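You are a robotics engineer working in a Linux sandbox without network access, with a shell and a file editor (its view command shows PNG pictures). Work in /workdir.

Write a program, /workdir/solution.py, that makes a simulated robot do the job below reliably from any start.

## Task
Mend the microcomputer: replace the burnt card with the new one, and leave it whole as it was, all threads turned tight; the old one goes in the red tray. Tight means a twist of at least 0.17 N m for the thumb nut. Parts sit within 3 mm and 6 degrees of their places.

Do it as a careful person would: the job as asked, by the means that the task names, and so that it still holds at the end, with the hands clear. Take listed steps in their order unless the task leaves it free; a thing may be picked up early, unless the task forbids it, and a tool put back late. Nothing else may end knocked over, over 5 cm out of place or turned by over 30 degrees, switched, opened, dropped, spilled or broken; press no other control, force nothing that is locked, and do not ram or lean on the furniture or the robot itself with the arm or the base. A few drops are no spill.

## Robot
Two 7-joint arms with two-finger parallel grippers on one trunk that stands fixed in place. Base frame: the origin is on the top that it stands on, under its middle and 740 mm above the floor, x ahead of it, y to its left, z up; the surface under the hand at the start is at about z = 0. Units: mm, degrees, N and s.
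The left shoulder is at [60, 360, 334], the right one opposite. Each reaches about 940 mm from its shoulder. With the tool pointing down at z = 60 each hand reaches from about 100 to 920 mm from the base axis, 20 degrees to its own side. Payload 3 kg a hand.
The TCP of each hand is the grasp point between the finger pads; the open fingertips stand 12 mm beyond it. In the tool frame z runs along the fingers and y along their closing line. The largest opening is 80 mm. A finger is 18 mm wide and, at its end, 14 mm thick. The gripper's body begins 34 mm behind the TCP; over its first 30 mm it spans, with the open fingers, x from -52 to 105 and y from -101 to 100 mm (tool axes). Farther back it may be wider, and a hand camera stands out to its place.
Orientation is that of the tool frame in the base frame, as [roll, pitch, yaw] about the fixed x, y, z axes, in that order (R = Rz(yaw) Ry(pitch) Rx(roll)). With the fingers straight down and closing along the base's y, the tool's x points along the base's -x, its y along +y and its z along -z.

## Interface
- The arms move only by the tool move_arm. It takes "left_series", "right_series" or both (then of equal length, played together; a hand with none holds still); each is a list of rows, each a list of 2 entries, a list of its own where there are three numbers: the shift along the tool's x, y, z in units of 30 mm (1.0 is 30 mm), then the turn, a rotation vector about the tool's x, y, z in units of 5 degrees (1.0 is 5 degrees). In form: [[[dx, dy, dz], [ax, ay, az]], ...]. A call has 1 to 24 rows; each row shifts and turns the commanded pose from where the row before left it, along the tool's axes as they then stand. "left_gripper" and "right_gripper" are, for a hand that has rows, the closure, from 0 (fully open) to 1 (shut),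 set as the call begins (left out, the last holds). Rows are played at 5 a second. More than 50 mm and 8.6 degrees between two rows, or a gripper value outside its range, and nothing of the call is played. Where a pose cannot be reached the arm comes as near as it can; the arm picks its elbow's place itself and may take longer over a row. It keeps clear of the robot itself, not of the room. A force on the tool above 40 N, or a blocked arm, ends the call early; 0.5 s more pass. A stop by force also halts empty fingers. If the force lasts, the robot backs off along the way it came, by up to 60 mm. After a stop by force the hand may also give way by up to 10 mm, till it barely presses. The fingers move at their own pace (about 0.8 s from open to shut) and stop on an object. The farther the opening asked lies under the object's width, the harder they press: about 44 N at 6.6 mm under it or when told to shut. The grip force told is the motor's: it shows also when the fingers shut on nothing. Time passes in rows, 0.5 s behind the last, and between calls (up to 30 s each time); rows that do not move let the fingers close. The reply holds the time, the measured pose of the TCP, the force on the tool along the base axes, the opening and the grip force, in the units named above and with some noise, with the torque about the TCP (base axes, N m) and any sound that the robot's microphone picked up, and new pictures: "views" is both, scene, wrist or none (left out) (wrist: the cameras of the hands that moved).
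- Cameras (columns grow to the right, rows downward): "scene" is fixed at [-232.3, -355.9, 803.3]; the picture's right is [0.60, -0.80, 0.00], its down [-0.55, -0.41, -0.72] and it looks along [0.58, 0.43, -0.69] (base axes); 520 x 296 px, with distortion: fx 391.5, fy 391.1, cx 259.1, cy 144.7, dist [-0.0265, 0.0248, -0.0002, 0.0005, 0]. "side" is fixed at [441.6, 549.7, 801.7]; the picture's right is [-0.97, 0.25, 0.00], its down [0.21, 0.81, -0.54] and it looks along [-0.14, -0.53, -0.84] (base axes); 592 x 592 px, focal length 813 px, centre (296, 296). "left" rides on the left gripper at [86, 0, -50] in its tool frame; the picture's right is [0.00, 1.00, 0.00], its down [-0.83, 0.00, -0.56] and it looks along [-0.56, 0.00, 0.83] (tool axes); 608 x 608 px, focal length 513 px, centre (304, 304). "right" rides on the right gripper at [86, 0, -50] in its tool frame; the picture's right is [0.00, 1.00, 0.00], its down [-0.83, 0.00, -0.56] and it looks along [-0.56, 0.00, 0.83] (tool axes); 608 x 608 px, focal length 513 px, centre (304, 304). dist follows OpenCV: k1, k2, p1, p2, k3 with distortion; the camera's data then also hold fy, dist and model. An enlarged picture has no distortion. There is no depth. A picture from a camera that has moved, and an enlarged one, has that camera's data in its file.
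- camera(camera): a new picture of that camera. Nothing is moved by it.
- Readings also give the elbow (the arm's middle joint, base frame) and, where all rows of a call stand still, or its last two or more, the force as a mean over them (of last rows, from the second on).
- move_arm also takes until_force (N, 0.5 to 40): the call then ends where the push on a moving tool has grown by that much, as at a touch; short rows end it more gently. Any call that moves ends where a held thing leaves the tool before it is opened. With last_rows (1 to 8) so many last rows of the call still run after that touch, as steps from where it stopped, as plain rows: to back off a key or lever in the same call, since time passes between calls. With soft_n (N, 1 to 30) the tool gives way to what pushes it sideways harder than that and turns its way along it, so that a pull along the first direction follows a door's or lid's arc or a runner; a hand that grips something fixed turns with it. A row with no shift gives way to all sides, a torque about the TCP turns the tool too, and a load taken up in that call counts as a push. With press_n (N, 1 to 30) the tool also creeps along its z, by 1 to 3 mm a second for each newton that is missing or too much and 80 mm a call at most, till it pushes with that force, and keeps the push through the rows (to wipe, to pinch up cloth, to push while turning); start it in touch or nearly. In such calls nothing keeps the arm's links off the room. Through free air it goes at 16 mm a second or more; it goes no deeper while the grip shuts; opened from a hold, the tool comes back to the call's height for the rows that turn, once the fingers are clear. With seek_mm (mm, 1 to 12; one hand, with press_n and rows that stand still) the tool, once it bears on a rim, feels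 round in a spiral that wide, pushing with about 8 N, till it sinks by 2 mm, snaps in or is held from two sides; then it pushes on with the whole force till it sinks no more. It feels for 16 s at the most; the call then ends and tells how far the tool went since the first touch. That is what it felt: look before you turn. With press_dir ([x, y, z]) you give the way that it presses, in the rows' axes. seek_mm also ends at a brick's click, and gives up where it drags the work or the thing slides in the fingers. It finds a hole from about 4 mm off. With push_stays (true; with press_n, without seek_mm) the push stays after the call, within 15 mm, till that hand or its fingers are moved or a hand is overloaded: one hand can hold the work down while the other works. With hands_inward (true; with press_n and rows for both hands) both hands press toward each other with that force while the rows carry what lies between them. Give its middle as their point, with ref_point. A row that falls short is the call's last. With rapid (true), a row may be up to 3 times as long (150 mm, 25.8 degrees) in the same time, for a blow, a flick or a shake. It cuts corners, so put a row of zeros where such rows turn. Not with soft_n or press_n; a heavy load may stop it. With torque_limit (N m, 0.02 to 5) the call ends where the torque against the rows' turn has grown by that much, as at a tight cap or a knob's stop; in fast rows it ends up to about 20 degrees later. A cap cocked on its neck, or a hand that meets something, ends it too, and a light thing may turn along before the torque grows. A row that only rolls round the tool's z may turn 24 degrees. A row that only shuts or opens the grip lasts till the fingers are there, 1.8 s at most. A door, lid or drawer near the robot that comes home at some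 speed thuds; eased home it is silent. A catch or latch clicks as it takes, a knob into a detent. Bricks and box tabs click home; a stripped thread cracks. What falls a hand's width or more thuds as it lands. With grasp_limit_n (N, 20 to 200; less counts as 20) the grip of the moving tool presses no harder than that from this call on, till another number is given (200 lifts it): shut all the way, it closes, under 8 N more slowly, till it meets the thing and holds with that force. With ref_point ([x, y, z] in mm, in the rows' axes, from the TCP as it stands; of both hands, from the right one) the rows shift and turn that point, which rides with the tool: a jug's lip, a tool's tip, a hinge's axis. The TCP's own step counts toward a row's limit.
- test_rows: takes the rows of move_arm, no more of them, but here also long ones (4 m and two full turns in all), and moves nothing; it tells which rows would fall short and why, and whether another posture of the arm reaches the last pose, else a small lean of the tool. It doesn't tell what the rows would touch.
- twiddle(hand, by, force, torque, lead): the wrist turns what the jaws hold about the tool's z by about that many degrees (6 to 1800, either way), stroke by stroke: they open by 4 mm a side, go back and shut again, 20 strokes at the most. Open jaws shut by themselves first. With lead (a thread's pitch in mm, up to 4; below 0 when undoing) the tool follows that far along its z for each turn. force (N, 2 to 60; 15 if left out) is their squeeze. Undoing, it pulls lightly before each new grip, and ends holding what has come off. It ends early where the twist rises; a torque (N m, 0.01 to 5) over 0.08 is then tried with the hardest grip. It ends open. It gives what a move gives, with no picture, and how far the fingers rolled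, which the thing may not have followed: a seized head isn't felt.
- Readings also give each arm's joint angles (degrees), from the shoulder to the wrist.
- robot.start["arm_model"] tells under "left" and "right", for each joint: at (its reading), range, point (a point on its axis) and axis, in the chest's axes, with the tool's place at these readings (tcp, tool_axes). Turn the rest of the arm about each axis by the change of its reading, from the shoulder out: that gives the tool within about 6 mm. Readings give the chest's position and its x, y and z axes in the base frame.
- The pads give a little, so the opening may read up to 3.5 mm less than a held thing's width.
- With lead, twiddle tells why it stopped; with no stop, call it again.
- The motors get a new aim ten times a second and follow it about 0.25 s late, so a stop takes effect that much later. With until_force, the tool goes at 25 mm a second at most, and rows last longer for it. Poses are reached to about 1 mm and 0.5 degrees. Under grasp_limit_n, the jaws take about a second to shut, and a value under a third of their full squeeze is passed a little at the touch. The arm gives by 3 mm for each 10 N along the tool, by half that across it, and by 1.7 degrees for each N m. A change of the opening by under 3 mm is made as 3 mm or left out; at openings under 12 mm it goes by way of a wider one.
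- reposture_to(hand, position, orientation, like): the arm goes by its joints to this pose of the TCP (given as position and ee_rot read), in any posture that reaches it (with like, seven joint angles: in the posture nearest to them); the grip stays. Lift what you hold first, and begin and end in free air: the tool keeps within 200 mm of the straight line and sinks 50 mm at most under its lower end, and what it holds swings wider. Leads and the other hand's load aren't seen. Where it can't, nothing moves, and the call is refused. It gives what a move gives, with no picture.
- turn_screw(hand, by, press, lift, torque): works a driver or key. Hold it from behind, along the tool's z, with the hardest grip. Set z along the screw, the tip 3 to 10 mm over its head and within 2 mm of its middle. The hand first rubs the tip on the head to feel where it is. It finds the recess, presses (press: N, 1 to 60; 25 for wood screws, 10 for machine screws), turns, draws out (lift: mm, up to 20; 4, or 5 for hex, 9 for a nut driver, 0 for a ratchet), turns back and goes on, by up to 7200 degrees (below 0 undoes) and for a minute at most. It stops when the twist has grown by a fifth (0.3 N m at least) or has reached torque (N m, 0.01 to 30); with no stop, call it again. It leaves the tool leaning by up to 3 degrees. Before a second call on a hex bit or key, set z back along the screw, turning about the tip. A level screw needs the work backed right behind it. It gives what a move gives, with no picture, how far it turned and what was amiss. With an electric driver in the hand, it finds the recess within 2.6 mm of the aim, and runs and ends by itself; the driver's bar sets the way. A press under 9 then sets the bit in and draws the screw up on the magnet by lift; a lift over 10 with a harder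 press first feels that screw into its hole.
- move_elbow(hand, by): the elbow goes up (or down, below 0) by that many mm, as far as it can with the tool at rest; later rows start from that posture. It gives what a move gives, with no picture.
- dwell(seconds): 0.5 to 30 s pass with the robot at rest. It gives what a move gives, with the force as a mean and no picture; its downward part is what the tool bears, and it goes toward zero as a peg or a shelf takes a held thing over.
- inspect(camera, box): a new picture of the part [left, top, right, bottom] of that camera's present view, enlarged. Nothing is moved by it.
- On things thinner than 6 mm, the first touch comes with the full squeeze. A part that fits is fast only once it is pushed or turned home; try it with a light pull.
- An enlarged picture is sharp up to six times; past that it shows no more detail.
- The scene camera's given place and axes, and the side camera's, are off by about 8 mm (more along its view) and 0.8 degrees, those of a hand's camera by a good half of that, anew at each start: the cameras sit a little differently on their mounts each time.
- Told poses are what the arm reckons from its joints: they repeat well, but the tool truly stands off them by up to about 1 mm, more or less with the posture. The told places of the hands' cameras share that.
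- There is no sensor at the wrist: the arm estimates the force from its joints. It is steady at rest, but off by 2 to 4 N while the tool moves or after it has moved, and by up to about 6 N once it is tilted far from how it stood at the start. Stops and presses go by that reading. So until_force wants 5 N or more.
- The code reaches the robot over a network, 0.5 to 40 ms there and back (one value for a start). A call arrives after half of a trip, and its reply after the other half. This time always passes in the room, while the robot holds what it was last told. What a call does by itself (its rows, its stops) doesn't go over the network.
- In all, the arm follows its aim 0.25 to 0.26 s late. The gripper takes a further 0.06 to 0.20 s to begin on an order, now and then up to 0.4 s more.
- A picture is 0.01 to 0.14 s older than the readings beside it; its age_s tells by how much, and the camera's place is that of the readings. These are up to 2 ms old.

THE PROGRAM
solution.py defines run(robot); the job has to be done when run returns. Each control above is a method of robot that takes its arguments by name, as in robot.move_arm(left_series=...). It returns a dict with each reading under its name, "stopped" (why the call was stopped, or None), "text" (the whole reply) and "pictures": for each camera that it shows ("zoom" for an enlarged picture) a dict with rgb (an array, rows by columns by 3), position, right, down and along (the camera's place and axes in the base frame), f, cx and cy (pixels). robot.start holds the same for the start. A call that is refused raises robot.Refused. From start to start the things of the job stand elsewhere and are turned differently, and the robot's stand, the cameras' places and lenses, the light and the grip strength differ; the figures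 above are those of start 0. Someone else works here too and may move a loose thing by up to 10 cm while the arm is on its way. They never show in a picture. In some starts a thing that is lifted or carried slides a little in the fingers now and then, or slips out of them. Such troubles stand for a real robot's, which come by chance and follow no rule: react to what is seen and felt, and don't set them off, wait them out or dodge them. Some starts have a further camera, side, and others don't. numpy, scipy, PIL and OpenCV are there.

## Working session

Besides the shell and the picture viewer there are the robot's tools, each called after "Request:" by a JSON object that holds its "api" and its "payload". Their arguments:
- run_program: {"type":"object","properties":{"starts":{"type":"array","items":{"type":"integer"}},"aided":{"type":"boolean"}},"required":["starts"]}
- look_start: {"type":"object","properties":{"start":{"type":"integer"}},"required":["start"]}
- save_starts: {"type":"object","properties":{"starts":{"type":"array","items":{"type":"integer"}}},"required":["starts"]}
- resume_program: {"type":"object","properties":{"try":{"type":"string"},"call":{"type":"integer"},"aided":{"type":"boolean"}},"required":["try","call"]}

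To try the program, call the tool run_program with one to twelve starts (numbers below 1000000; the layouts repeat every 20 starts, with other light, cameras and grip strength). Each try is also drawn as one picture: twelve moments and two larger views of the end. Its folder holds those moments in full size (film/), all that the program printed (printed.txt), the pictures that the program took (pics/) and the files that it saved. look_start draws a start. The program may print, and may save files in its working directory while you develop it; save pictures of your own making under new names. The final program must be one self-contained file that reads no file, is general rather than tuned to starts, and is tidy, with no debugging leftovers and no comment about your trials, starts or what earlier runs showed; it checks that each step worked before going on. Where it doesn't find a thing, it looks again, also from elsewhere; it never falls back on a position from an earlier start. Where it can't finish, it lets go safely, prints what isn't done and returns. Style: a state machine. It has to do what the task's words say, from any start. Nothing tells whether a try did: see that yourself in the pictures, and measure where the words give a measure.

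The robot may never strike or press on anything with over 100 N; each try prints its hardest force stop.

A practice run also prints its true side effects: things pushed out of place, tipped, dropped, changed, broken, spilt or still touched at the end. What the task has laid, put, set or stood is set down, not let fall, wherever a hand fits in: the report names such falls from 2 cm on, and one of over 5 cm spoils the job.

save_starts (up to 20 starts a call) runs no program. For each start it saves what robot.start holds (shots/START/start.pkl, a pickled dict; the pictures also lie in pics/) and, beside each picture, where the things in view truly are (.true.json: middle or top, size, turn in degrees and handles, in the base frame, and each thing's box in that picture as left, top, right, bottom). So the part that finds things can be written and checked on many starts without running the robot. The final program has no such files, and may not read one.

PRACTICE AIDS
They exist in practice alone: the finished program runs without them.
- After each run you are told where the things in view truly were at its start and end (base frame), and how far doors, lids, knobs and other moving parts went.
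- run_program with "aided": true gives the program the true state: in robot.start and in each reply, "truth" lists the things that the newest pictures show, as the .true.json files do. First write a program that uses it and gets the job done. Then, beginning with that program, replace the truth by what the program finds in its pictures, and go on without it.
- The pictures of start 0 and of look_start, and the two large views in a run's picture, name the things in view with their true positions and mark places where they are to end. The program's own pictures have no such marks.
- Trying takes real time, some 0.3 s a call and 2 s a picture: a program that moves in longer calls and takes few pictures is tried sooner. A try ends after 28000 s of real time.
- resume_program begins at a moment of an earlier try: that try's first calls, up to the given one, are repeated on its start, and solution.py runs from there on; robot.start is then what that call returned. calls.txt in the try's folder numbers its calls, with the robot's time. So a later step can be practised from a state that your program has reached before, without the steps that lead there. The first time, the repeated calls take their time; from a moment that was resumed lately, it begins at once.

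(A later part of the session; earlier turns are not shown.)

Request:
{"api": "run_program", "payload": {"starts": [8,12,3,17,19,6], "aided": true}}

```text
start 8: the program ran to its end; ended at 577 s after 302 calls; force stops 0; side effects: none; picture: runs/038_start8/film.png
truly, at the start (base frame, mm): cage lid middle [230.0, -60.0, 115.0], turned -90.0 degrees; processor card middle [230.0, -18.0, 66.0], turned -90.0 degrees; new card middle [139.0, 103.0, 41.0], turned -106.0 degrees; program card middle [230.0, -74.0, 66.0], turned -90.0 degrees; serial card middle [230.0, -102.0, 66.0], turned -90.0 degrees; thumb nut middle [230.0, 12.0, 114.0], turned -90.0 degrees; thumb nut middle [230.0, -132.0, 114.0], turned -90.0 degrees; burnt card middle [230.0, -46.0, 66.0], turned -90.0 degrees; red tray top [206.0, -231.0, 4.0], turned 80.0 degrees; leaflet middle [590.0, -570.0, 133.0], turned -90.0 degrees; leaflet middle [494.0, -38.0, 133.0], turned -104.0 degrees; white rig board middle [373.0, -410.0, 11.0], turned -88.0 degrees; red rig board middle [283.0, -410.0, 11.0], turned -93.0 degrees; rig base middle [305.0, -570.0, 48.0], turned -90.0 degrees; nylon spacer middle [211.0, -443.0, 8.0], turned -90.0 degrees; nylon spacer middle [207.0, -486.0, 8.0], turned -90.0 degrees
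truly, at the end (base frame, mm): cage lid middle [468.0, 389.0, 13.0], turned -90.0 degrees; processor card middle [230.0, -16.0, 66.0], turned -88.0 degrees; new card middle [127.0, 19.0, 3.0], turned 4.0 degrees; program card middle [232.0, -72.0, 66.0], turned -88.0 degrees; serial card middle [233.0, -100.0, 66.0], turned -88.0 degrees; thumb nut middle [229.0, 149.0, 9.0], turned -46.0 degrees; thumb nut middle [291.0, 147.0, 9.0], turned -44.0 degrees; burnt card middle [208.0, -228.0, 9.0], turned 51.0 degrees; red tray top [206.0, -231.0, 4.0], turned 80.0 degrees; black cartridge middle [220.0, -1026.0, 9.0], turned -84.0 degrees; pink chip case middle [217.0, -1104.0, 10.0], turned -95.0 degrees
lay the burnt card in the tray: the burnt card slipped out of the fingers
put the new card in its slot: the new card slipped out of the fingers
put the new card in its slot: there is no way to take the new card
put the new card in its slot: there is no way to take the new card
Not done: put the new card in its slot; press the new card home; put the lid on; set the right nut on its stud; tighten the right nut; set the left nut on its stud; tighten the left nut; take the hands away

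start 12: the program ran to its end; ended at 1473 s after 772 calls; force stops 0; side effects: none; picture: runs/038_start12/film.png
truly, at the start (base frame, mm): cage lid middle [230.0, 40.0, 115.0], turned -90.0 degrees; processor card middle [230.0, 82.0, 66.0], turned -90.0 degrees; new card middle [269.0, 215.0, 41.0], turned -66.0 degrees; program card middle [230.0, 26.0, 66.0], turned -90.0 degrees; serial card middle [230.0, -2.0, 66.0], turned -90.0 degrees; thumb nut middle [230.0, 112.0, 114.0], turned -90.0 degrees; thumb nut middle [230.0, -32.0, 114.0], turned -90.0 degrees; burnt card middle [230.0, 54.0, 66.0], turned -90.0 degrees; red tray top [247.0, -162.0, 4.0], turned 0.0 degrees; leaflet middle [501.0, 22.0, 133.0], turned -106.0 degrees; white rig board middle [373.0, -310.0, 11.0], turned -88.0 degrees; leaflet middle [590.0, -470.0, 133.0], turned -90.0 degrees; red rig board middle [283.0, -310.0, 11.0], turned -93.0 degrees; red tray middle [247.0, -162.0, 13.0], turned -180.0 degrees
truly, at the end (base frame, mm): cage lid middle [224.0, 36.0, 115.0], turned -86.0 degrees; processor card middle [222.0, 78.0, 66.0], turned -87.0 degrees; new card middle [224.0, 50.0, 66.0], turned -87.0 degrees; program card middle [225.0, 22.0, 66.0], turned -87.0 degrees; serial card middle [227.0, -6.0, 66.0], turned -87.0 degrees; thumb nut middle [220.0, 108.0, 114.0], turned -156.0 degrees; thumb nut middle [229.0, -36.0, 114.0], turned 155.0 degrees; burnt card middle [247.0, -160.0, 9.0], turned 87.0 degrees; red tray top [247.0, -162.0, 4.0], turned 0.0 degrees; black cartridge middle [220.0, -926.0, 9.0], turned -84.0 degrees; pink chip case middle [217.0, -1004.0, 10.0], turned -95.0 degrees; white kit box left side middle [108.0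, -1082.0, 2.0], turned to 0.0 degrees (shut 90.0, open 0.0); white kit box left back ear middle [203.0, -1082.0, 2.0], turned to 0.0 degrees (shut 90.0, open 0.0); white kit box left front ear middle [10.0, -1082.0, 2.0], turned to -0.0 degrees (shut 90.0, open 0.0)
truly, parts that move: white kit box left side turns from 90 (shut) to 0 (open) degrees: 0 at the start, 0 to 0 on the way, 0 at the end; white kit box left back ear turns from 90 (shut) to 0 (open) degrees: 0 at the start, 0 to 0 on the way, 0 at the end; white kit box left front ear turns from 90 (shut) to 0 (open) degrees: -0 at the start, -0 to -0 on the way, -0 at the end
lay the burnt card in the tray: the burnt card slipped out of the fingers
put the new card in its slot: the new card slipped out of the fingers
put the new card in its slot: the new card slipped out of the fingers
The microcomputer is mended.

start 3: the program ran to its end; ended at 1792 s after 800 calls; force stops 0; side effects: cage burnt was dropped, not set down; picture: runs/038_start3/film.png
truly, at the start (base frame, mm): cage lid middle [230.0, -10.0, 115.0], turned -90.0 degrees; processor card middle [230.0, 32.0, 66.0], turned -90.0 degrees; new card middle [178.0, 128.0, 41.0], turned -95.0 degrees; program card middle [230.0, -24.0, 66.0], turned -90.0 degrees; serial card middle [230.0, -52.0, 66.0], turned -90.0 degrees; thumb nut middle [230.0, 62.0, 114.0], turned -90.0 degrees; thumb nut middle [230.0, -82.0, 114.0], turned -90.0 degrees; burnt card middle [230.0, 4.0, 66.0], turned -90.0 degrees; red tray top [195.0, -215.0, 4.0], turned 98.0 degrees; leaflet middle [570.0, 14.0, 133.0], turned -84.0 degrees; leaflet middle [590.0, -520.0, 133.0], turned -90.0 degrees; white rig board middle [373.0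, -360.0, 11.0], turned -88.0 degrees; red rig board middle [283.0, -360.0, 11.0], turned -93.0 degrees; nylon spacer middle [211.0, -307.0, 8.0], turned -90.0 degrees; rig base middle [305.0, -520.0, 48.0], turned -90.0 degrees; nylon spacer middle [207.0, -350.0, 8.0], turned -90.0 degrees
truly, at the end (base frame, mm): cage lid middle [469.0, 436.0, 13.0], turned -90.0 degrees; processor card middle [231.0, 32.0, 66.0], turned -90.0 degrees; new card middle [178.0, 128.0, 41.0], turned -95.0 degrees; program card middle [231.0, -24.0, 66.0], turned -90.0 degrees; serial card middle [231.0, -52.0, 66.0], turned -90.0 degrees; thumb nut middle [277.0, 196.0, 9.0], turned -40.0 degrees; thumb nut middle [372.0, -154.0, 9.0], turned -119.0 degrees; burnt card middle [-59.0, 58.0, 5.0], turned 49.0 degrees; red tray top [195.0, -215.0, 4.0], turned 98.0 degrees; card cage middle [231.0, -10.0, 58.0], turned -90.0 degrees; red tray middle [195.0, -215.0, 13.0], turned -82.0 degrees; card stand middle [178.0, 129.0, 22.0], turned -95.0 degrees; nylon spacer middle [211.0, -307.0, 8.0], turned -90.0 degrees; leaflet middle [570.0, 14.0, 133.0], turned -84.0 degrees; nylon spacer middle [207.0, -350.0, 8.0], turned -90.0 degrees; red rig board middle [283.0, -360.0, 11.0], turned -93.0 degrees
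truly, parts that move: white kit box left side turns from 90 (shut) to 0 (open) degrees: 0 at the start, 0 to 0 on the way, 0 at the end
lay the burnt card in the tray: the burnt card slipped out of the fingers
lay the burnt card in the tray: the right hand did not get where it was sent
lay the burnt card in the tray: the right hand did not get where it was sent
lay the burnt card in the tray: the burnt card cannot be found
lay the burnt card in the tray: the burnt card cannot be found
CRASH RuntimeError('call limit')

start 17: the program ran to its end; ended at 1623 s after 800 calls; force stops 1, the hardest at 40 N; side effects: none; picture: runs/038_start17/film.png
truly, at the start (base frame, mm): cage lid middle [230.0, 40.0, 115.0], turned -90.0 degrees; processor card middle [230.0, 82.0, 66.0], turned -90.0 degrees; new card middle [313.0, 206.0, 41.0], turned -126.0 degrees; program card middle [230.0, 26.0, 66.0], turned -90.0 degrees; thumb nut middle [230.0, 112.0, 114.0], turned -90.0 degrees; thumb nut middle [230.0, -32.0, 114.0], turned -90.0 degrees; burnt card middle [230.0, 54.0, 66.0], turned -90.0 degrees; red tray top [305.0, -158.0, 4.0], turned 111.0 degrees; leaflet middle [553.0, 69.0, 133.0], turned -94.0 degrees; white rig board middle [373.0, -310.0, 11.0], turned -88.0 degrees; red tray middle [305.0, -158.0, 13.0], turned -69.0 degrees; card stand middle [313.0, 207.0, 22.0], turned -126.0 degrees; leaflet middle [590.0, -470.0, 133.0], turned -90.0 degrees; red rig board middle [283.0, -310.0, 11.0], turned -93.0 degrees
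truly, at the end (base frame, mm): cage lid middle [484.0, 484.0, 13.0], turned -90.0 degrees; processor card middle [228.0, 83.0, 66.0], turned -89.0 degrees; new card middle [292.0, 384.0, 5.0], turned 119.0 degrees; program card middle [230.0, 27.0, 66.0], turned -89.0 degrees; serial card middle [230.0, -1.0, 66.0], turned -89.0 degrees; thumb nut middle [325.0, 309.0, 9.0], turned -44.0 degrees; thumb nut middle [116.0, -124.0, 9.0], turned -134.0 degrees; burnt card middle [302.0, -150.0, 7.0], turned 102.0 degrees; red tray top [305.0, -158.0, 4.0], turned 111.0 degrees; card stand middle [313.0, 207.0, 22.0], turned -126.0 degrees; card cage middle [229.0, 41.0, 58.0], turned -89.0 degrees; leaflet middle [553.0, 69.0, 133.0], turned -94.0 degrees; teal t-shirt middle [255.0, 740.0, 24.0], its own corners (two of the hem, then the upper outer ends) [[271.0, 731.0, 28.0], [63.0, 774.0, 2.0], [185.0, 842.0, 1.0], [266.0, 838.0, 69.0]], the middle of its top edge [187.0, 893.0, 24.0], 21% lying open
truly, parts that move: white kit box left side turns from 90 (shut) to 0 (open) degrees: 0 at the start, 0 to 0 on the way, 0 at the end
lay the burnt card in the tray: the burnt card slipped out of the fingers
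lay the burnt card in the tray: the burnt card is not where it was
lay the burnt card in the tray: the burnt card is not where it was
lay the burnt card in the tray: the burnt card cannot be lifted by its faces
put the new card in its slot: the new card slipped out of the fingers
put the new card in its slot: the right hand did not get where it was sent
put the new card in its slot: the new card slipped out of the fingers
put the new card in its slot: the new card cannot be got into a good grip
CRASH RuntimeError('call limit')

start 19: the program ran to its end; ended at 873 s after 438 calls; force stops 0; side effects: none; picture: runs/038_start19/film.png
truly, at the start (base frame, mm): cage lid middle [230.0, 90.0, 115.0], turned -90.0 degrees; processor card middle [230.0, 132.0, 66.0], turned -90.0 degrees; new card middle [272.0, 271.0, 41.0], turned -87.0 degrees; program card middle [230.0, 76.0, 66.0], turned -90.0 degrees; serial card middle [230.0, 48.0, 66.0], turned -90.0 degrees; thumb nut middle [230.0, 162.0, 114.0], turned -90.0 degrees; thumb nut middle [230.0, 18.0, 114.0], turned -90.0 degrees; burnt card middle [230.0, 104.0, 66.0], turned -90.0 degrees; red tray top [176.0, -107.0, 4.0], turned 90.0 degrees; leaflet middle [517.0, 86.0, 133.0], turned -96.0 degrees; card cage middle [230.0, 90.0, 58.0], turned -90.0 degrees; white rig board middle [373.0, -260.0, 11.0], turned -88.0 degrees; card stand middle [272.0, 271.0, 22.0], turned -87.0 degrees
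truly, at the end (base frame, mm): cage lid middle [356.0, 436.0, 13.0], turned -30.0 degrees; processor card middle [228.0, 132.0, 66.0], turned -89.0 degrees; new card middle [365.0, 70.0, 5.0], turned -121.0 degrees; program card middle [229.0, 76.0, 66.0], turned -89.0 degrees; serial card middle [229.0, 48.0, 66.0], turned -89.0 degrees; thumb nut middle [357.0, 309.0, 9.0], turned -90.0 degrees; thumb nut middle [452.0, 500.0, 9.0], turned -60.0 degrees; burnt card middle [176.0, -112.0, 9.0], turned 91.0 degrees; red tray top [174.0, -107.0, 4.0], turned 91.0 degrees; pink chip case middle [217.0, -954.0, 10.0], turned -95.0 degrees; white kit box left side middle [108.0, -1032.0, 2.0], turned to 0.0 degrees (shut 90.0, open 0.0); black cartridge middle [220.0, -876.0, 9.0], turned -84.0 degrees; white kit box left back ear middle [203.0, -1032.0, 2.0], turned to 0.0 degrees (shut 90.0, open 0.0); white kit box left front ear middle [10.0, -1032.0, 2.0], turned to -0.0 degrees (shut 90.0, open 0.0); teal t-shirt middle [255.0, 790.0, 24.0], its own corners (two of the hem, then the upper outer ends) [[271.0, 781.0, 28.0], [63.0, 824.0, 2.0], [185.0, 892.0, 1.0], [266.0, 888.0, 69.0]], the middle of its top edge [187.0, 943.0, 24.0], 21% lying open; white kit box middle [108.0, -1140.0, 2.0], turned -90.0 degrees
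truly, parts that move: white kit box left side turns from 90 (shut) to 0 (open) degrees: 0 at the start, 0 to 0 on the way, 0 at the end; white kit box left lid wing turns from 90 (shut) to 0 (open) degrees: 0 at the start, 0 to 0 on the way, 0 at the end; white kit box left back ear turns from 90 (shut) to 0 (open) degrees: 0 at the start, 0 to 0 on the way, 0 at the end; white kit box left front ear turns from 90 (shut) to 0 (open) degrees: -0 at the start, -0 to -0 on the way, -0 at the end
lay the burnt card in the tray: the burnt card slipped out of the fingers
put the new card in its slot: the new card slipped out of the fingers
put the new card in its slot: the new card is not where it was
put the new card in its slot: the new card slipped out of the fingers
put the new card in its slot: there is no way to take the new card
put the new card in its slot: there is no way to take the new card
Not done: put the new card in its slot; press the new card home; put the lid on; set the right nut on its stud; tighten the right nut; set the left nut on its stud; tighten the left nut; take the hands away

start 6: the program ran to its end; ended at 1429 s after 800 calls; force stops 0; side effects: none; picture: runs/038_start6/film.png
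truly, at the start (base frame, mm): cage lid middle [280.0, -10.0, 115.0], turned -90.0 degrees; new card middle [157.0, 144.0, 41.0], turned -77.0 degrees; thumb nut middle [280.0, 62.0, 114.0], turned -90.0 degrees; thumb nut middle [280.0, -82.0, 114.0], turned -90.0 degrees; leaflet middle [602.0, -51.0, 133.0], turned -102.0 degrees; leaflet middle [640.0, -520.0, 133.0], turned -90.0 degrees; white rig board middle [423.0, -360.0, 11.0], turned -88.0 degrees; red rig board middle [333.0, -360.0, 11.0], turned -93.0 degrees; card cage middle [280.0, -10.0, 58.0], turned -90.0 degrees; red tray middle [324.0, -213.0, 13.0], turned -89.0 degrees; rig base middle [355.0, -520.0, 48.0], turned -90.0 degrees
truly, at the end (base frame, mm): cage lid middle [279.0, -11.0, 115.0], turned -92.0 degrees; processor card middle [280.0, 32.0, 66.0], turned -91.0 degrees; new card middle [279.0, 4.0, 66.0], turned -91.0 degrees; program card middle [278.0, -24.0, 66.0], turned -91.0 degrees; serial card middle [278.0, -52.0, 66.0], turned -91.0 degrees; thumb nut middle [280.0, 62.0, 117.0], turned -124.0 degrees; thumb nut middle [277.0, -82.0, 114.0], turned -174.0 degrees; burnt card middle [321.0, -215.0, 7.0], turned -112.0 degrees; red tray top [323.0, -211.0, 4.0], turned 90.0 degrees; card cage middle [279.0, -10.0, 58.0], turned -91.0 degrees; card stand middle [158.0, 144.0, 22.0], turned -77.0 degrees; red tray middle [323.0, -211.0, 13.0], turned -90.0 degrees; leaflet middle [603.0, -51.0, 133.0], turned -102.0 degrees; nylon spacer middle [261.0, -307.0, 8.0], turned -90.0 degrees; nylon spacer middle [257.0, -350.0, 8.0], turned -90.0 degrees; red rig board middle [333.0, -360.0, 11.0], turned -93.0 degrees
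truly, parts that move: white kit box left side turns from 90 (shut) to 0 (open) degrees: 0 at the start, 0 to 0 on the way, 0 at the end
lay the burnt card in the tray: the burnt card slipped out of the fingers
lay the burnt card in the tray: something was in the way of the burnt card
put the new card in its slot: the new card slipped out of the fingers
put the new card in its slot: the new card cannot be got into a good grip
put the new card in its slot: the new card is not where it was
put the new card in its slot: the new card slipped out of the fingers
set the right nut on its stud: the right nut slipped out of the fingers
CRASH RuntimeError('call limit')
```

```bash
cd /workdir/dev; ls; wc -l vis.py lidvis.py arm.py things.py room.py job.py; cat build.py; cat lq.sh; ls ../runs | tail -30
```

```text
_t.py
arm.bak
arm.py
base.py
build.py
build.sh
dbg.py
e1.py
e10.py
e2.py
e3.py
e4.py
e5.py
e6.py
e7.py
e8.py
e9.py
ed.py
h_cards.py
h_drop.py
h_n.py
h_n2.py
h_short.py
h_t1.py
h_tw.py
job.bak
job.bak3
job.py
kin.py
lg.sh
lib.py
lidvis.bak
lidvis.py
lq.sh
mont.py
old
parts
pe.py
pio.py
pm.py
py
room.py
sm.py
t1.py
t10.py
t2.py
t20.py
t21.py
t22.py
t23.py
t24.py
t25.py
t26.py
t27.py
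t28.py
t3.py
t30.py
t31.py
t32.py
t33.py
t34.py
t35.py
t36.py
t4.py
t5.py
t6.py
t7.py
t8.py
t9.py
things.bak
things.bak2
things.bak3
things.py
tools.py
v.png
v28
v36
vis.bak2
vis.py
vis_old.py
   348 vis.py
   122 lidvis.py
   260 arm.py
   508 things.py
   121 room.py
   856 job.py
  2215 total
import sys,re,pickle,base64,py_compile
a=sys.argv[1:]
parts=open('/workdir/dev/parts').read().split()
src=''.join(open('/workdir/dev/'+f).read() for f in parts)
if a[:1]==['final']:
    src=''.join(l for l in src.splitlines(True) if not l.rstrip().endswith('#dev'))
else:
    src+=open('/workdir/dev/dbg.py').read()
    for x in a:
        if x.endswith('.py'): src+='\n\n'+open(x).read()
        if x.endswith('.bin'):
            st=pickle.load(open('/workdir/shots/0/start.pkl','rb')); st.pop('pictures',None)
            src+="\nBLOB = %r\n"%base64.b64encode(pickle.dumps((open(x,'rb').read(),st))).decode()
open('/workdir/solution.py','w').write(src)
compile(src,'solution.py','exec'); print(len(src.splitlines()),'lines')
#!/bin/bash
# lg.sh run from to [width]  : compact log between call numbers
awk -v a=${2:-0} -v b=${3:-99999} '{ if (match($0,/^  #[0-9]+/)) n=substr($0,4,RLENGTH-3)+0; if (n>=a && n<=b) print }' /workdir/runs/$1/log.txt | grep -v ' picture ' | sed -e 's/ q\[[^]]*\]//' -e 's/stopped in row [0-9]* ([a-z]* hand): //' -e 's/the force on the tool changed by as much as was asked[^|]*/TOUCH/' -e 's/the torque grew by the amount asked[^|]*/TORQUE/' -e 's/stops so far: [0-9]*, the hardest at [0-9]* N//' -e 's/^ *//' -e 's/\.00\b//g' | sed -e 's/hardest press of base, trunk or arm so far: [0-9]* N | stops so far: [0-9]*//' | grep -v -E "refit|TRUE (cage|lid|.* nut)|in hand" | cut -c1-${4:-150}
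036_start152
036_start153
036_start154
036_start155
036_start156
036_start157
036_start159
036_start160
036_start162
036_start163
036_start164
036_start165
037_start166
037_start167
037_start168
037_start169
037_start170
037_start171
037_start172
037_start173
037_start174
037_start175
037_start178
037_start181
038_start12
038_start17
038_start19
038_start3
038_start6
038_start8
```

```bash
cd /workdir/dev; sed -n 1,430p job.py
```

```text
STAND, STANDING_TOP = block((-42, 42), (-24, 24), (-32, -32)), 76.0
STAND_PILLARS = [(0, 0, 44, 22, -66), (-36.5, 0, 3.5, 5, -32), (36.5, 0, 3.5, 5, -32)]
PITCH, THREAD = 1.0, 6.3
LOW_TILTS, PIVOT_TILTS = (-20, 50), (-49, 68)
PRESS_OPENING, GIVE = 12.0, 0.3


class Job:
    """The state machine and what it knows of the bench."""
    PATIENCE = 12

    def __init__(self, robot):
        self.robot = robot
        self.left, self.right = Arm(robot, 'left'), Arm(robot, 'right')
        self.arm, self.room, self.stand, self.slot, self.presses = self.left, None, None, None, 0
        self.misses, self.doubts, self.looked_from = [], [], []
        self.cage, self.lid, self.tray = Cage('cage'), Lid('lid'), Tray('red tray')
        self.old, self.new = BurntCard('burnt card', self.cage), Card('new card', self.cage)
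        self.nuts = right, left = Nut('right nut', -1), Nut('left nut', 1)
        self.old.twin, self.new.twin, right.twin, left.twin = self.new, self.old, left, right
        # A nut is turned by the arm from the other side, whose wrist has room to roll there.
        self.usual = {right: self.left, left: self.right, self.lid: self.left, self.old: self.left, self.new: self.right}
        self.states = {
            'survey the bench': (self.survey,),
            'undo the right nut': (self.undo, right),
            'put the right nut aside': (self.park, right),
            'undo the left nut': (self.undo, left),
            'put the left nut aside': (self.park, left),
            'put the lid aside': (self.park, self.lid),
            'pull the burnt card': (self.pull,),
            'lay the burnt card in the tray': (self.scrap,),
            'put the new card in its slot': (self.insert,),
            'press the new card home': (self.seat,),
            'put the lid on': (self.close,),
            'set the right nut on its stud': (self.set_nut, right),
            'tighten the right nut': (self.tighten, right),
            'set the left nut on its stud': (self.set_nut, left),
            'tighten the left nut': (self.tighten, left),
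            'take the hands away': (self.withdraw,),
        }

    def run(self, state='survey the bench'):
        """Each state checks its own result. It returns a state to go back to, or None to go on; trouble repeats it."""
        names, entries = list(self.states), Counter()
        while state:
            entries[state] += 1
            if entries[state] > self.PATIENCE:
                return self.give_up(names[names.index(state):])
            action, *things = self.states[state]
            mark(self, state)  #dev
            try:
                state = action(*things) or (names + [None])[names.index(state) + 1]
            except (Trouble, self.robot.Refused) as trouble:
                print(f'{state}: {trouble}')
                note('TROUBLE', state, trouble)  #dev
                self.back_off()
        print('The microcomputer is mended.')

    def trying(self):
        return suppress(Trouble, self.robot.Refused)

    def back_off(self):
        """Gets the hand free after trouble, and the arm into a good posture."""
        arm = self.arm
        with self.trying():
            if not arm.load and 8 < arm.width < 45:
                arm.open(arm.width + 10)
            if arm.z < 170:
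                self.lift() if arm.load else arm.feel(raised(arm.T, 45), 12, 5)
        with self.trying():
            if arm.twisted and self.room:
                arm.raise_elbow()
                for goal in (raised(arm.T, 320 - arm.z), self.over_cage(arm, 320)):
                    if arm.z < 290:
                        arm.play(arm.rows(arm.path((arm.T, goal), 20), 20), until_force=9)
                if arm.z > 240:
                    arm.swing(self.over_cage(arm, 320))

    def give_up(self, undone):
        arm = self.arm
        with self.trying():
            if arm.load:
                self.put_down()
        with self.trying():
            if arm.load:
                arm.feel(raised(arm.T, -arm.z), 6, 4)
        with self.trying():
            if arm.load:
                self.release()
        with self.trying():
            self.withdraw()
        print('Not done:', '; '.join(undone))

    # Moving about

    def over_cage(self, arm, z, y=0.0):
        """A tool pose above the cage, with the camera on the arm's own side."""
        return self.cage.last @ hand_pose(0, y, z - LID_TOP, 90 * arm.sense)

    def route(self, stops, step):
        """A path from the hand through some poses, raised over whatever stands under it, with its cost."""
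        arm = self.arm
        path = np.vstack([arm.T[None]] + [arm.path(ends, step, 3)[1:] for ends in zip([arm.T] + stops, stops)])
        safe = self.room.safe_heights(path, arm.cloud)
        safe = safe + 10 if arm.load else np.maximum(safe, 150)
        safe = np.minimum(np.maximum.accumulate(safe), np.maximum.accumulate(safe[::-1])[::-1])
        path[:, 2, 3] = np.maximum(path[:, 2, 3], maximum_filter1d(safe, 7, mode='nearest'))
        strain = np.minimum(arm.strain(path), 100)
        return safe.max() + 6 * (strain.max() + strain.mean()) + len(path) / 2, path

    def travel(self, goal, **options):
        """Brings the working hand to a pose: up, across and down.

        Where room is tight, it turns at a point off the line; with a load, rather not over a gap too narrow for the hand.
        """
        arm = self.arm
        step = 25 if arm.load else 35
        routes = [self.route([goal], step)]
        if routes[0][0] > 280:
            points = [point for radius in (70, 140) for point in arc((arm.T + goal)[:3, 3] / 2, radius, count=8).points]
            routes += [self.route([pose(point, arm.T[:3, :3]), pose(point, goal[:3, :3]), goal], step) for point in points]
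        note('    routes', np.round([cost for cost, _ in routes])) if len(routes) > 1 else None  #dev
        path = min(routes, key=lambda route: route[0] + bool(arm.load) * self.room.overhang(route[1]).sum() / 250)[1]
        arm.rise(path[0, 2, 3], step)
        arm.go_along(path[::3], step, **options)
        arm.raise_elbow()
        if arm.z > goal[2, 3] + 2:
            arm.descend(goal) if arm.load else arm.go(goal, 20)

    def other(self, arm):
        return self.right if arm is self.left else self.left

    def use(self, arm):
        """Makes this the working arm."""
        if arm is not self.arm:
            self.withdraw()
            self.arm = arm
            arm.swing(arm.round_shoulder(0, 380))
            arm.swing(self.over_cage(arm, 360))
        if arm.mount is None:
            self.calibrate()
        return arm

    def withdraw(self):
        if self.room:
            self.travel(self.over_cage(self.arm, 360))
        self.arm.stand_by()

    # Looking

    def found(self, thing, T):
        """Notes where a thing is, and with it whatever it stands in or carries."""
        thing.T = thing.last = upright(*T[:3, 3], yaw_of(T)) if tilt_of(T) < thing.level else T
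        self.room.place(thing.name, carry(T, thing.cloud))
        compare(thing)  #dev
        if thing is self.new and tilt_of(T) < 10 and abs(T[2, 3] - STANDING_TOP) < 8:
            self.stand = upright(*T[:2, 3], STANDING_TOP, yaw_of(T))
            self.room.place('stand', carry(self.stand, STAND))
        if thing is self.cage and self.cage.closed:
            self.found(self.lid, T)
            for nut in self.nuts:
                if nut.height is not None:
                    self.on_stud(nut, nut.height)

    def stud(self, nut, height):
        """The pose of a nut on its stud, this high above its seat."""
        return self.cage.T @ pose((0, nut.side * STUD_Y, nut.LENGTH + height))

    def on_stud(self, nut, height):
        nut.height = height
        self.found(nut, self.stud(nut, height))

    def spot_cage(self, views):
        """Finds the closed cage roughly, in pictures by a camera that is not calibrated yet."""
        guesses = [guess for view in views for guess in self.lid.guesses([view], None, SEEMING_HEIGHTS)]
        if not guesses:
            raise Trouble('the microcomputer cannot be found')
        T = max(guesses, key=first)[1]
        self.cage.last = upright(*T[:2, 3], LID_TOP, yaw_of(T))

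    def calibrate(self):
        """Finds where the working hand's camera truly sits, from three views of the closed lid."""
        arm, views = self.arm, []
        arm.go(self.over_cage(arm, 300))
        self.spot_cage([arm.look()])
        arm.go(self.over_cage(arm, 220))
        middle = arm.heading(arm.T)
        for yaw in (middle - 90 * arm.sense, middle + 90 * arm.sense, middle):
            arm.roll_to(yaw)
            views.append(arm.look())
        result = calibrate(views, self.cage.last)
        if result is None:
            raise Trouble('the lid is not seen clearly')
        arm.mount, self.cage.T = result
        self.cage.last = self.cage.T
        note('    mount', show(arm.mount))  #dev

    def confirm(self, thing):
        """Checks that a thing is still where it was, and measures it anew. Returns the picture.

        A thing that was doubted in a place and then found there again is merely hidden from here.
        """
        view, before = self.arm.look(), thing.T
        merit, T = thing.measure(view)
        if merit < 0.5:
            if any(distance(before, doubt) < 3 for doubt in self.doubts):
                return view
            self.doubts.append(before)
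            thing.lose()
            raise Trouble(f'the {thing.name} is not where it was')
        self.found(thing, T)
        if distance(T, before) > 10:
            raise Trouble(f'the {thing.name} has moved')
        return view

    def see_cage(self, arm, z, y=0.0):
        """Measures the cage, which stands loose, with the arm that is to work on it."""
        self.locate(self.cage)
        self.travel(self.over_cage(self.use(arm), z, y))
        return self.confirm(self.cage)

    def regard(self):
        """Measures how the load lies in the fingers."""
        arm, thing = self.arm, self.arm.load
        share, hold = thing.fit_in_hand(arm.look(at_load=True), arm.T, arm.hold)
        if share > 0.5:
            arm.hold = hold
        note('    hold', show(arm.hold), 'lean %.1f share %.2f' % (lean_of(arm.hold), share)); compare(thing, arm.T @ arm.hold)  #dev

    def views_of(self, place, height):
        """Pictures of a place from two sides, by an arm that can take them; none if neither can."""
        wanted = np.array([upright(*place, yaw) @ pose(R=turn('y', tilt)) @ hand_pose(64 - 0.45 * height, 0, height)
                           for yaw in range(0, 360, 20) for tilt in (0, -15, 20, 40)])
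        for arm in [self.arm] if self.arm.load else [self.arm, self.other(self.arm)]:
            tools = wanted.copy()
            tools[:, 2, 3] = np.maximum(tools[:, 2, 3], self.room.safe_heights(tools, arm.cloud))
            eyes = carry_each(tools, EYE[None])[:, 0]
            sights = (eyes - place) / np.linalg.norm(eyes - place, axis=1)[:, None]
            hidden = self.room.gap(np.linspace(place, eyes, 16, axis=1)[:, 2:], 4) < 0
            costs = (arm.strain(tools) + (tools - wanted)[:, 2, 3] / 8 + 12 * hidden + 5 * np.arccos(-tools[:, 2, 2].clip(-1, 1))
                     + np.abs(arm.heading(tools) - arm.heading(arm.T)) / 90
                     + 2 * sum(np.linalg.norm(eyes - eye, axis=1) < 40 for eye in self.looked_from))
            chosen = []
            for k in np.argsort(costs)[:np.sum(costs < 22)]:
                if np.all(sights[chosen] @ sights[k] < 0.9) and arm.reaches(tools[k]):
                    chosen.append(k)
                if len(chosen) == 2:
                    self.use(arm)
                    self.looked_from += list(eyes[chosen])
                    return [self.travel(T, opening=None if arm.load else 80) or arm.look() for T in tools[chosen]]
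        return []

    def places_to_examine(self, thing):
        """Under its last place; then wherever something like it shows, over wider and wider rings about that."""
        near, tried = thing.middle, []
        yield np.r_[near[:2], min(near[2], self.room.height(near[None], 12) + 15)]
        for radius, count in ((0, 1), (170, 6), (340, 10)):
            places = arc(near * (1, 1, 0), radius, count=count).points
            for place in places[self.room.height(places[:, None], 0) < Room.WALL]:
                for score, T in thing.candidates(self.views_of(place, 290))[:4]:
                    spot = carry(T, thing.centre)
                    if np.linalg.norm(spot - place) < 220 and all(np.linalg.norm(spot - other) > 25 for other in tried):
                        tried.append(spot)
                        yield spot

    def locate(self, thing):
        """Seeks a thing that is lost. A nut may turn out to have fallen on its stud."""
        if thing.T is not None or thing is self.arm.load:
            return
        self.looked_from, best = [], (0, None)
        for count, place in enumerate(self.places_to_examine(thing)):
            best = max(best, thing.identify(self.views_of(place, 150), place), key=first)
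            note('    examine', thing.name, place, round(best[0], 2), show(best[1]))  #dev
            if best[0] > max(1.13 - 0.03 * count, 1):
                break
        if best[0] < 0.95:
            raise Trouble(f'the {thing.name} cannot be found')
        self.found(thing, best[1])
        if thing in self.nuts and thing.bottom > LID_TOP - 5 and tilt_of(thing.T) < 20:
            self.see_cage(self.arm, 200)
            offset = carry(inv(self.stud(thing, 0)), thing.T[:3, 3])
            if np.hypot(*offset[:2]) < 4 and offset[2] < THREAD + 3:
                self.on_stud(thing, offset[2])

    # Taking and putting

    def able(self, thing, arm, hold):
        """True if this arm can bring a thing to its place, holding it this way round."""
        if thing in (self.lid, self.new):
            goal = self.cage.last if thing is self.lid else self.cage.slot(self.slot)
            yaw = arm.heading(goal @ inv(hold))
            return np.isfinite(arm.strain(hand_pose(*goal[:3, 3], yaw)))
        return arm is self.usual[thing]

    def hindrance(self, thing, arm, hold):
        """0 for a hold in which a thing can go to its place; else a cost for the changes of grip it needs."""
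        lean, across = lean_of(hold), abs(hold[1, 2])
        beyond = max(thing.leans[0] - lean, lean - thing.leans[1], 0)
        turning = 30 + beyond / 3 + 30 * (thing is self.new and not self.can_pivot(thing, arm, hold))
        awry = 90 * across * (across > 0.3) + 100 * thing.is_pinched(hold)
        return 30 * (not self.able(thing, arm, hold)) + turning * (beyond > 0) + awry

    def can_pivot(self, thing, arm, hold):
        by_tab = thing is self.new and not thing.is_pinched(hold)
        return by_tab and self.able(thing, arm, hold) and PIVOT_TILTS[0] + 6 < lean_of(hold) < PIVOT_TILTS[1] - 6

    def tightness(self, thing, tools, opening):
        """Of some tool poses at a thing, those that the hand fits in, each with a cost for how little room the fingers have."""
        tools = np.reshape(tools, (-1, 4, 4))
        self.room.remove(thing.name)
        crowding = np.maximum(*(self.room.crowding(drawn_back(tools, back), opening) for back in (0, 25)))
        self.room.place(thing.name, carry(thing.T, thing.cloud))
        tools, costs = tools[crowding < 100], crowding[crowding < 100]
        for T, pillars in ((self.cage.last, self.cage.pillars), (self.stand, STAND_PILLARS)):
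            costs = costs + (0 if T is None else 3 * rubbing(inv(T) @ tools, opening, pillars))
        return zip(costs, tools)

    def plan_grip(self, thing):
        """The arm and tool pose of the best way to take a thing, and its tightness."""
        options = []
        for tight, T in self.tightness(thing, thing.grips(thing.T), thing.opening):
            hold = inv(T) @ thing.T
            aside = np.hypot(*carry(inv(hold), (0, 0, thing.depth))[:2])
            cost = tight + 0.15 * abs(lean_of(hold)) + 30 * abs(hold[1, 2]) + 2 * aside + 12 * self.missed(T, 15, 12)
            options += [(cost + arm.strain(T) + 8 * (arm is not self.usual[thing]) + self.hindrance(thing, arm, hold), arm, T, tight)
                        for arm in (self.left, self.right)]
        for cost, arm, T, tight in sorted(options, key=first):
            if arm.reaches(T) and arm.reaches(drawn_back(T, 45)):
                note('    grip', arm.hand, round(cost, 1), 'tight', round(tight), show(T))  #dev
                return arm, T, tight
        return None, None, np.inf

    def missed(self, T, shift, angle):
        """How often the hand has failed at a pose about like this one."""
        return sum(distance(T, miss) < shift and angle_between(T, miss) < angle for miss in self.misses)

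    def plan_drag(self, thing):
        """The arm and the tool poses for drawing a thing along the bench to where it can be gripped; None for both if none."""
        room, flat = self.room, thing.laid_flat(thing.T)
        room.remove(thing.name)
        ways, costs = room.ways_out(carry(flat, thing.cloud))
        grips = (ways[:, -1:] @ np.array(thing.grips(flat))[::5]).reshape(-1, 4, 4)
        ease = room.crowding(grips, thing.opening) + np.minimum(self.left.strain(grips), self.right.strain(grips))
        costs += np.minimum(ease.reshape(len(ways), -1).min(1), 120)
        tools = np.array([drawn_back(hand_pose(*pad + (4 + abs(tilt) / 4) * UP, yaw, tilt), FINGERTIP)
                          for pad in carry(thing.T, thing.pads) for yaw in range(0, 360, 10) for tilt in (0, -20, 20, 35, 50)])
        tools = tools[room.crowding(tools, PRESS_OPENING) < 100]
        awkward = 30 * (1 + tools[:, 2, 2]) + [8 * self.missed(T, 12, 180) for T in tools]
        options = []
        for k in np.argsort(costs)[:60]:
            paths = (ways[k, ::3, None] @ tools).reshape(-1, 4, 4)
            crowding = room.crowding(paths, PRESS_OPENING).reshape(5, -1).max(0)
            for arm in (self.left, self.right):
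                total = costs[k] + awkward + crowding + arm.strain(paths).reshape(5, -1).max(0) + 3 * (arm is not self.arm)
                options += [(total[j], arm, ways[k] @ tools[j]) for j in np.argsort(total)[:4] if total[j] < 260 and crowding[j] < 100]
        room.place(thing.name, carry(thing.T, thing.cloud))
        for cost, arm, path in sorted(options, key=first):
            if abs(arm.heading(path[-1]) - arm.heading(path[0])) < 90 and arm.reaches(path[0]) and arm.reaches(path[-1]):
                note('    drag', arm.hand, round(cost, 1), show(path[0]), show(path[-1]))  #dev
                return arm, path
        return None, None

    def drag(self, thing):
        """Presses the fingertips on a thing and draws it out into the open. False if there is no way to."""
        arm, path = self.plan_drag(thing)
        if arm is None:
            return False
        self.use(arm)
        self.travel(raised(path[0], 45), opening=PRESS_OPENING)
        self.misses.append(path[0])
        thing.lose()
        if not arm.feel(raised(path[0], 8), 7, 5) and not arm.feel(raised(path[0], -14), 5, 1.2):
            raise Trouble(f'the fingers missed the {thing.name}')
        way = path @ inv(path[0])
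        arm.play(arm.rows(way @ arm.T, 2.5), press_n=5, press_dir=(-arm.T[2, :3]).tolist())
        thing.lose(way[-1] @ thing.laid_flat(thing.last))
        arm.go(raised(arm.T, 45), 15)
        return True

    def plan_pinch(self, thing, worst):
        """The arm, tool pose and opening of the best way to take a thing by its faces, if that is less tight than `worst`."""
        options = []
        for opening in thing.gapes:
            for tight, T in self.tightness(thing, thing.pinches(thing.T, opening), opening):
                tight += 20 * self.missed(T, 10, 180)
                options += [(tight + thing.weakness(inv(T) @ thing.T) + arm.strain(T) + 3 * (arm is not self.arm), arm, T, opening)
                            for arm in (self.left, self.right) if tight < worst]
        for cost, arm, T, opening in sorted(options, key=first):
            if arm.reaches(T) and arm.reaches(drawn_back(T, 45)):
                note('    pinch', arm.hand, round(cost, 1), 'worst', round(min(worst, 999)), opening, show(T))  #dev
                return arm, T, opening
        return None, None, None

    def fish(self, thing, worst):
        """Lifts a wedged card or an upset lid by its faces, and lays it on the bench. False if there is no way to."""
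        arm, grip, opening = self.plan_pinch(thing, worst)
        if arm is None:
            return False
        self.use(arm)
        self.travel(drawn_back(grip, 45), opening=opening)
        self.approach(grip)
        self.misses.append(grip)
        hold, low, footprint = thing.hanging(inv(arm.T) @ thing.T)
        arm.shut(thing)
        if arm.width < 0.3 or arm.feel(raised(arm.T, thing.drop), 12, 2.5):
            arm.open(opening)
            thing.lose()
            raise Trouble(f'the {thing.name} cannot be lifted by its faces')
        thing.T = arm.T @ hold
        self.hold(thing)
        again = hand_pose(*footprint.mean(0)[:2], 18)
        spot = self.spot_for(low, footprint, (self.usual[thing], again), (arm, again), (arm, low))
        self.travel(raised(spot @ low, 70))
        arm.feel(spot @ low, 5, 2)
        self.release(steady=False)
        return True

    def lies_loose(self, thing):
        """True unless a thing is in or on the cage, or is a card that stands in its stand."""
        outside = np.any(np.abs(carry(inv(self.cage.last) @ thing.T, thing.cloud.mean(0))[:2]) > (44, 80))
        return outside and (tilt_of(thing.T) > 12 or not isinstance(thing, Card))

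    def bring_out(self, thing, tight):
        """Tries to get a thing into the open. False if there is no way to."""
        loose = self.lies_loose(thing)
        return ((thing is self.lid or not loose) and self.fish(thing, tight - 10)) or (loose and self.drag(thing))

    def take(self, thing):
```

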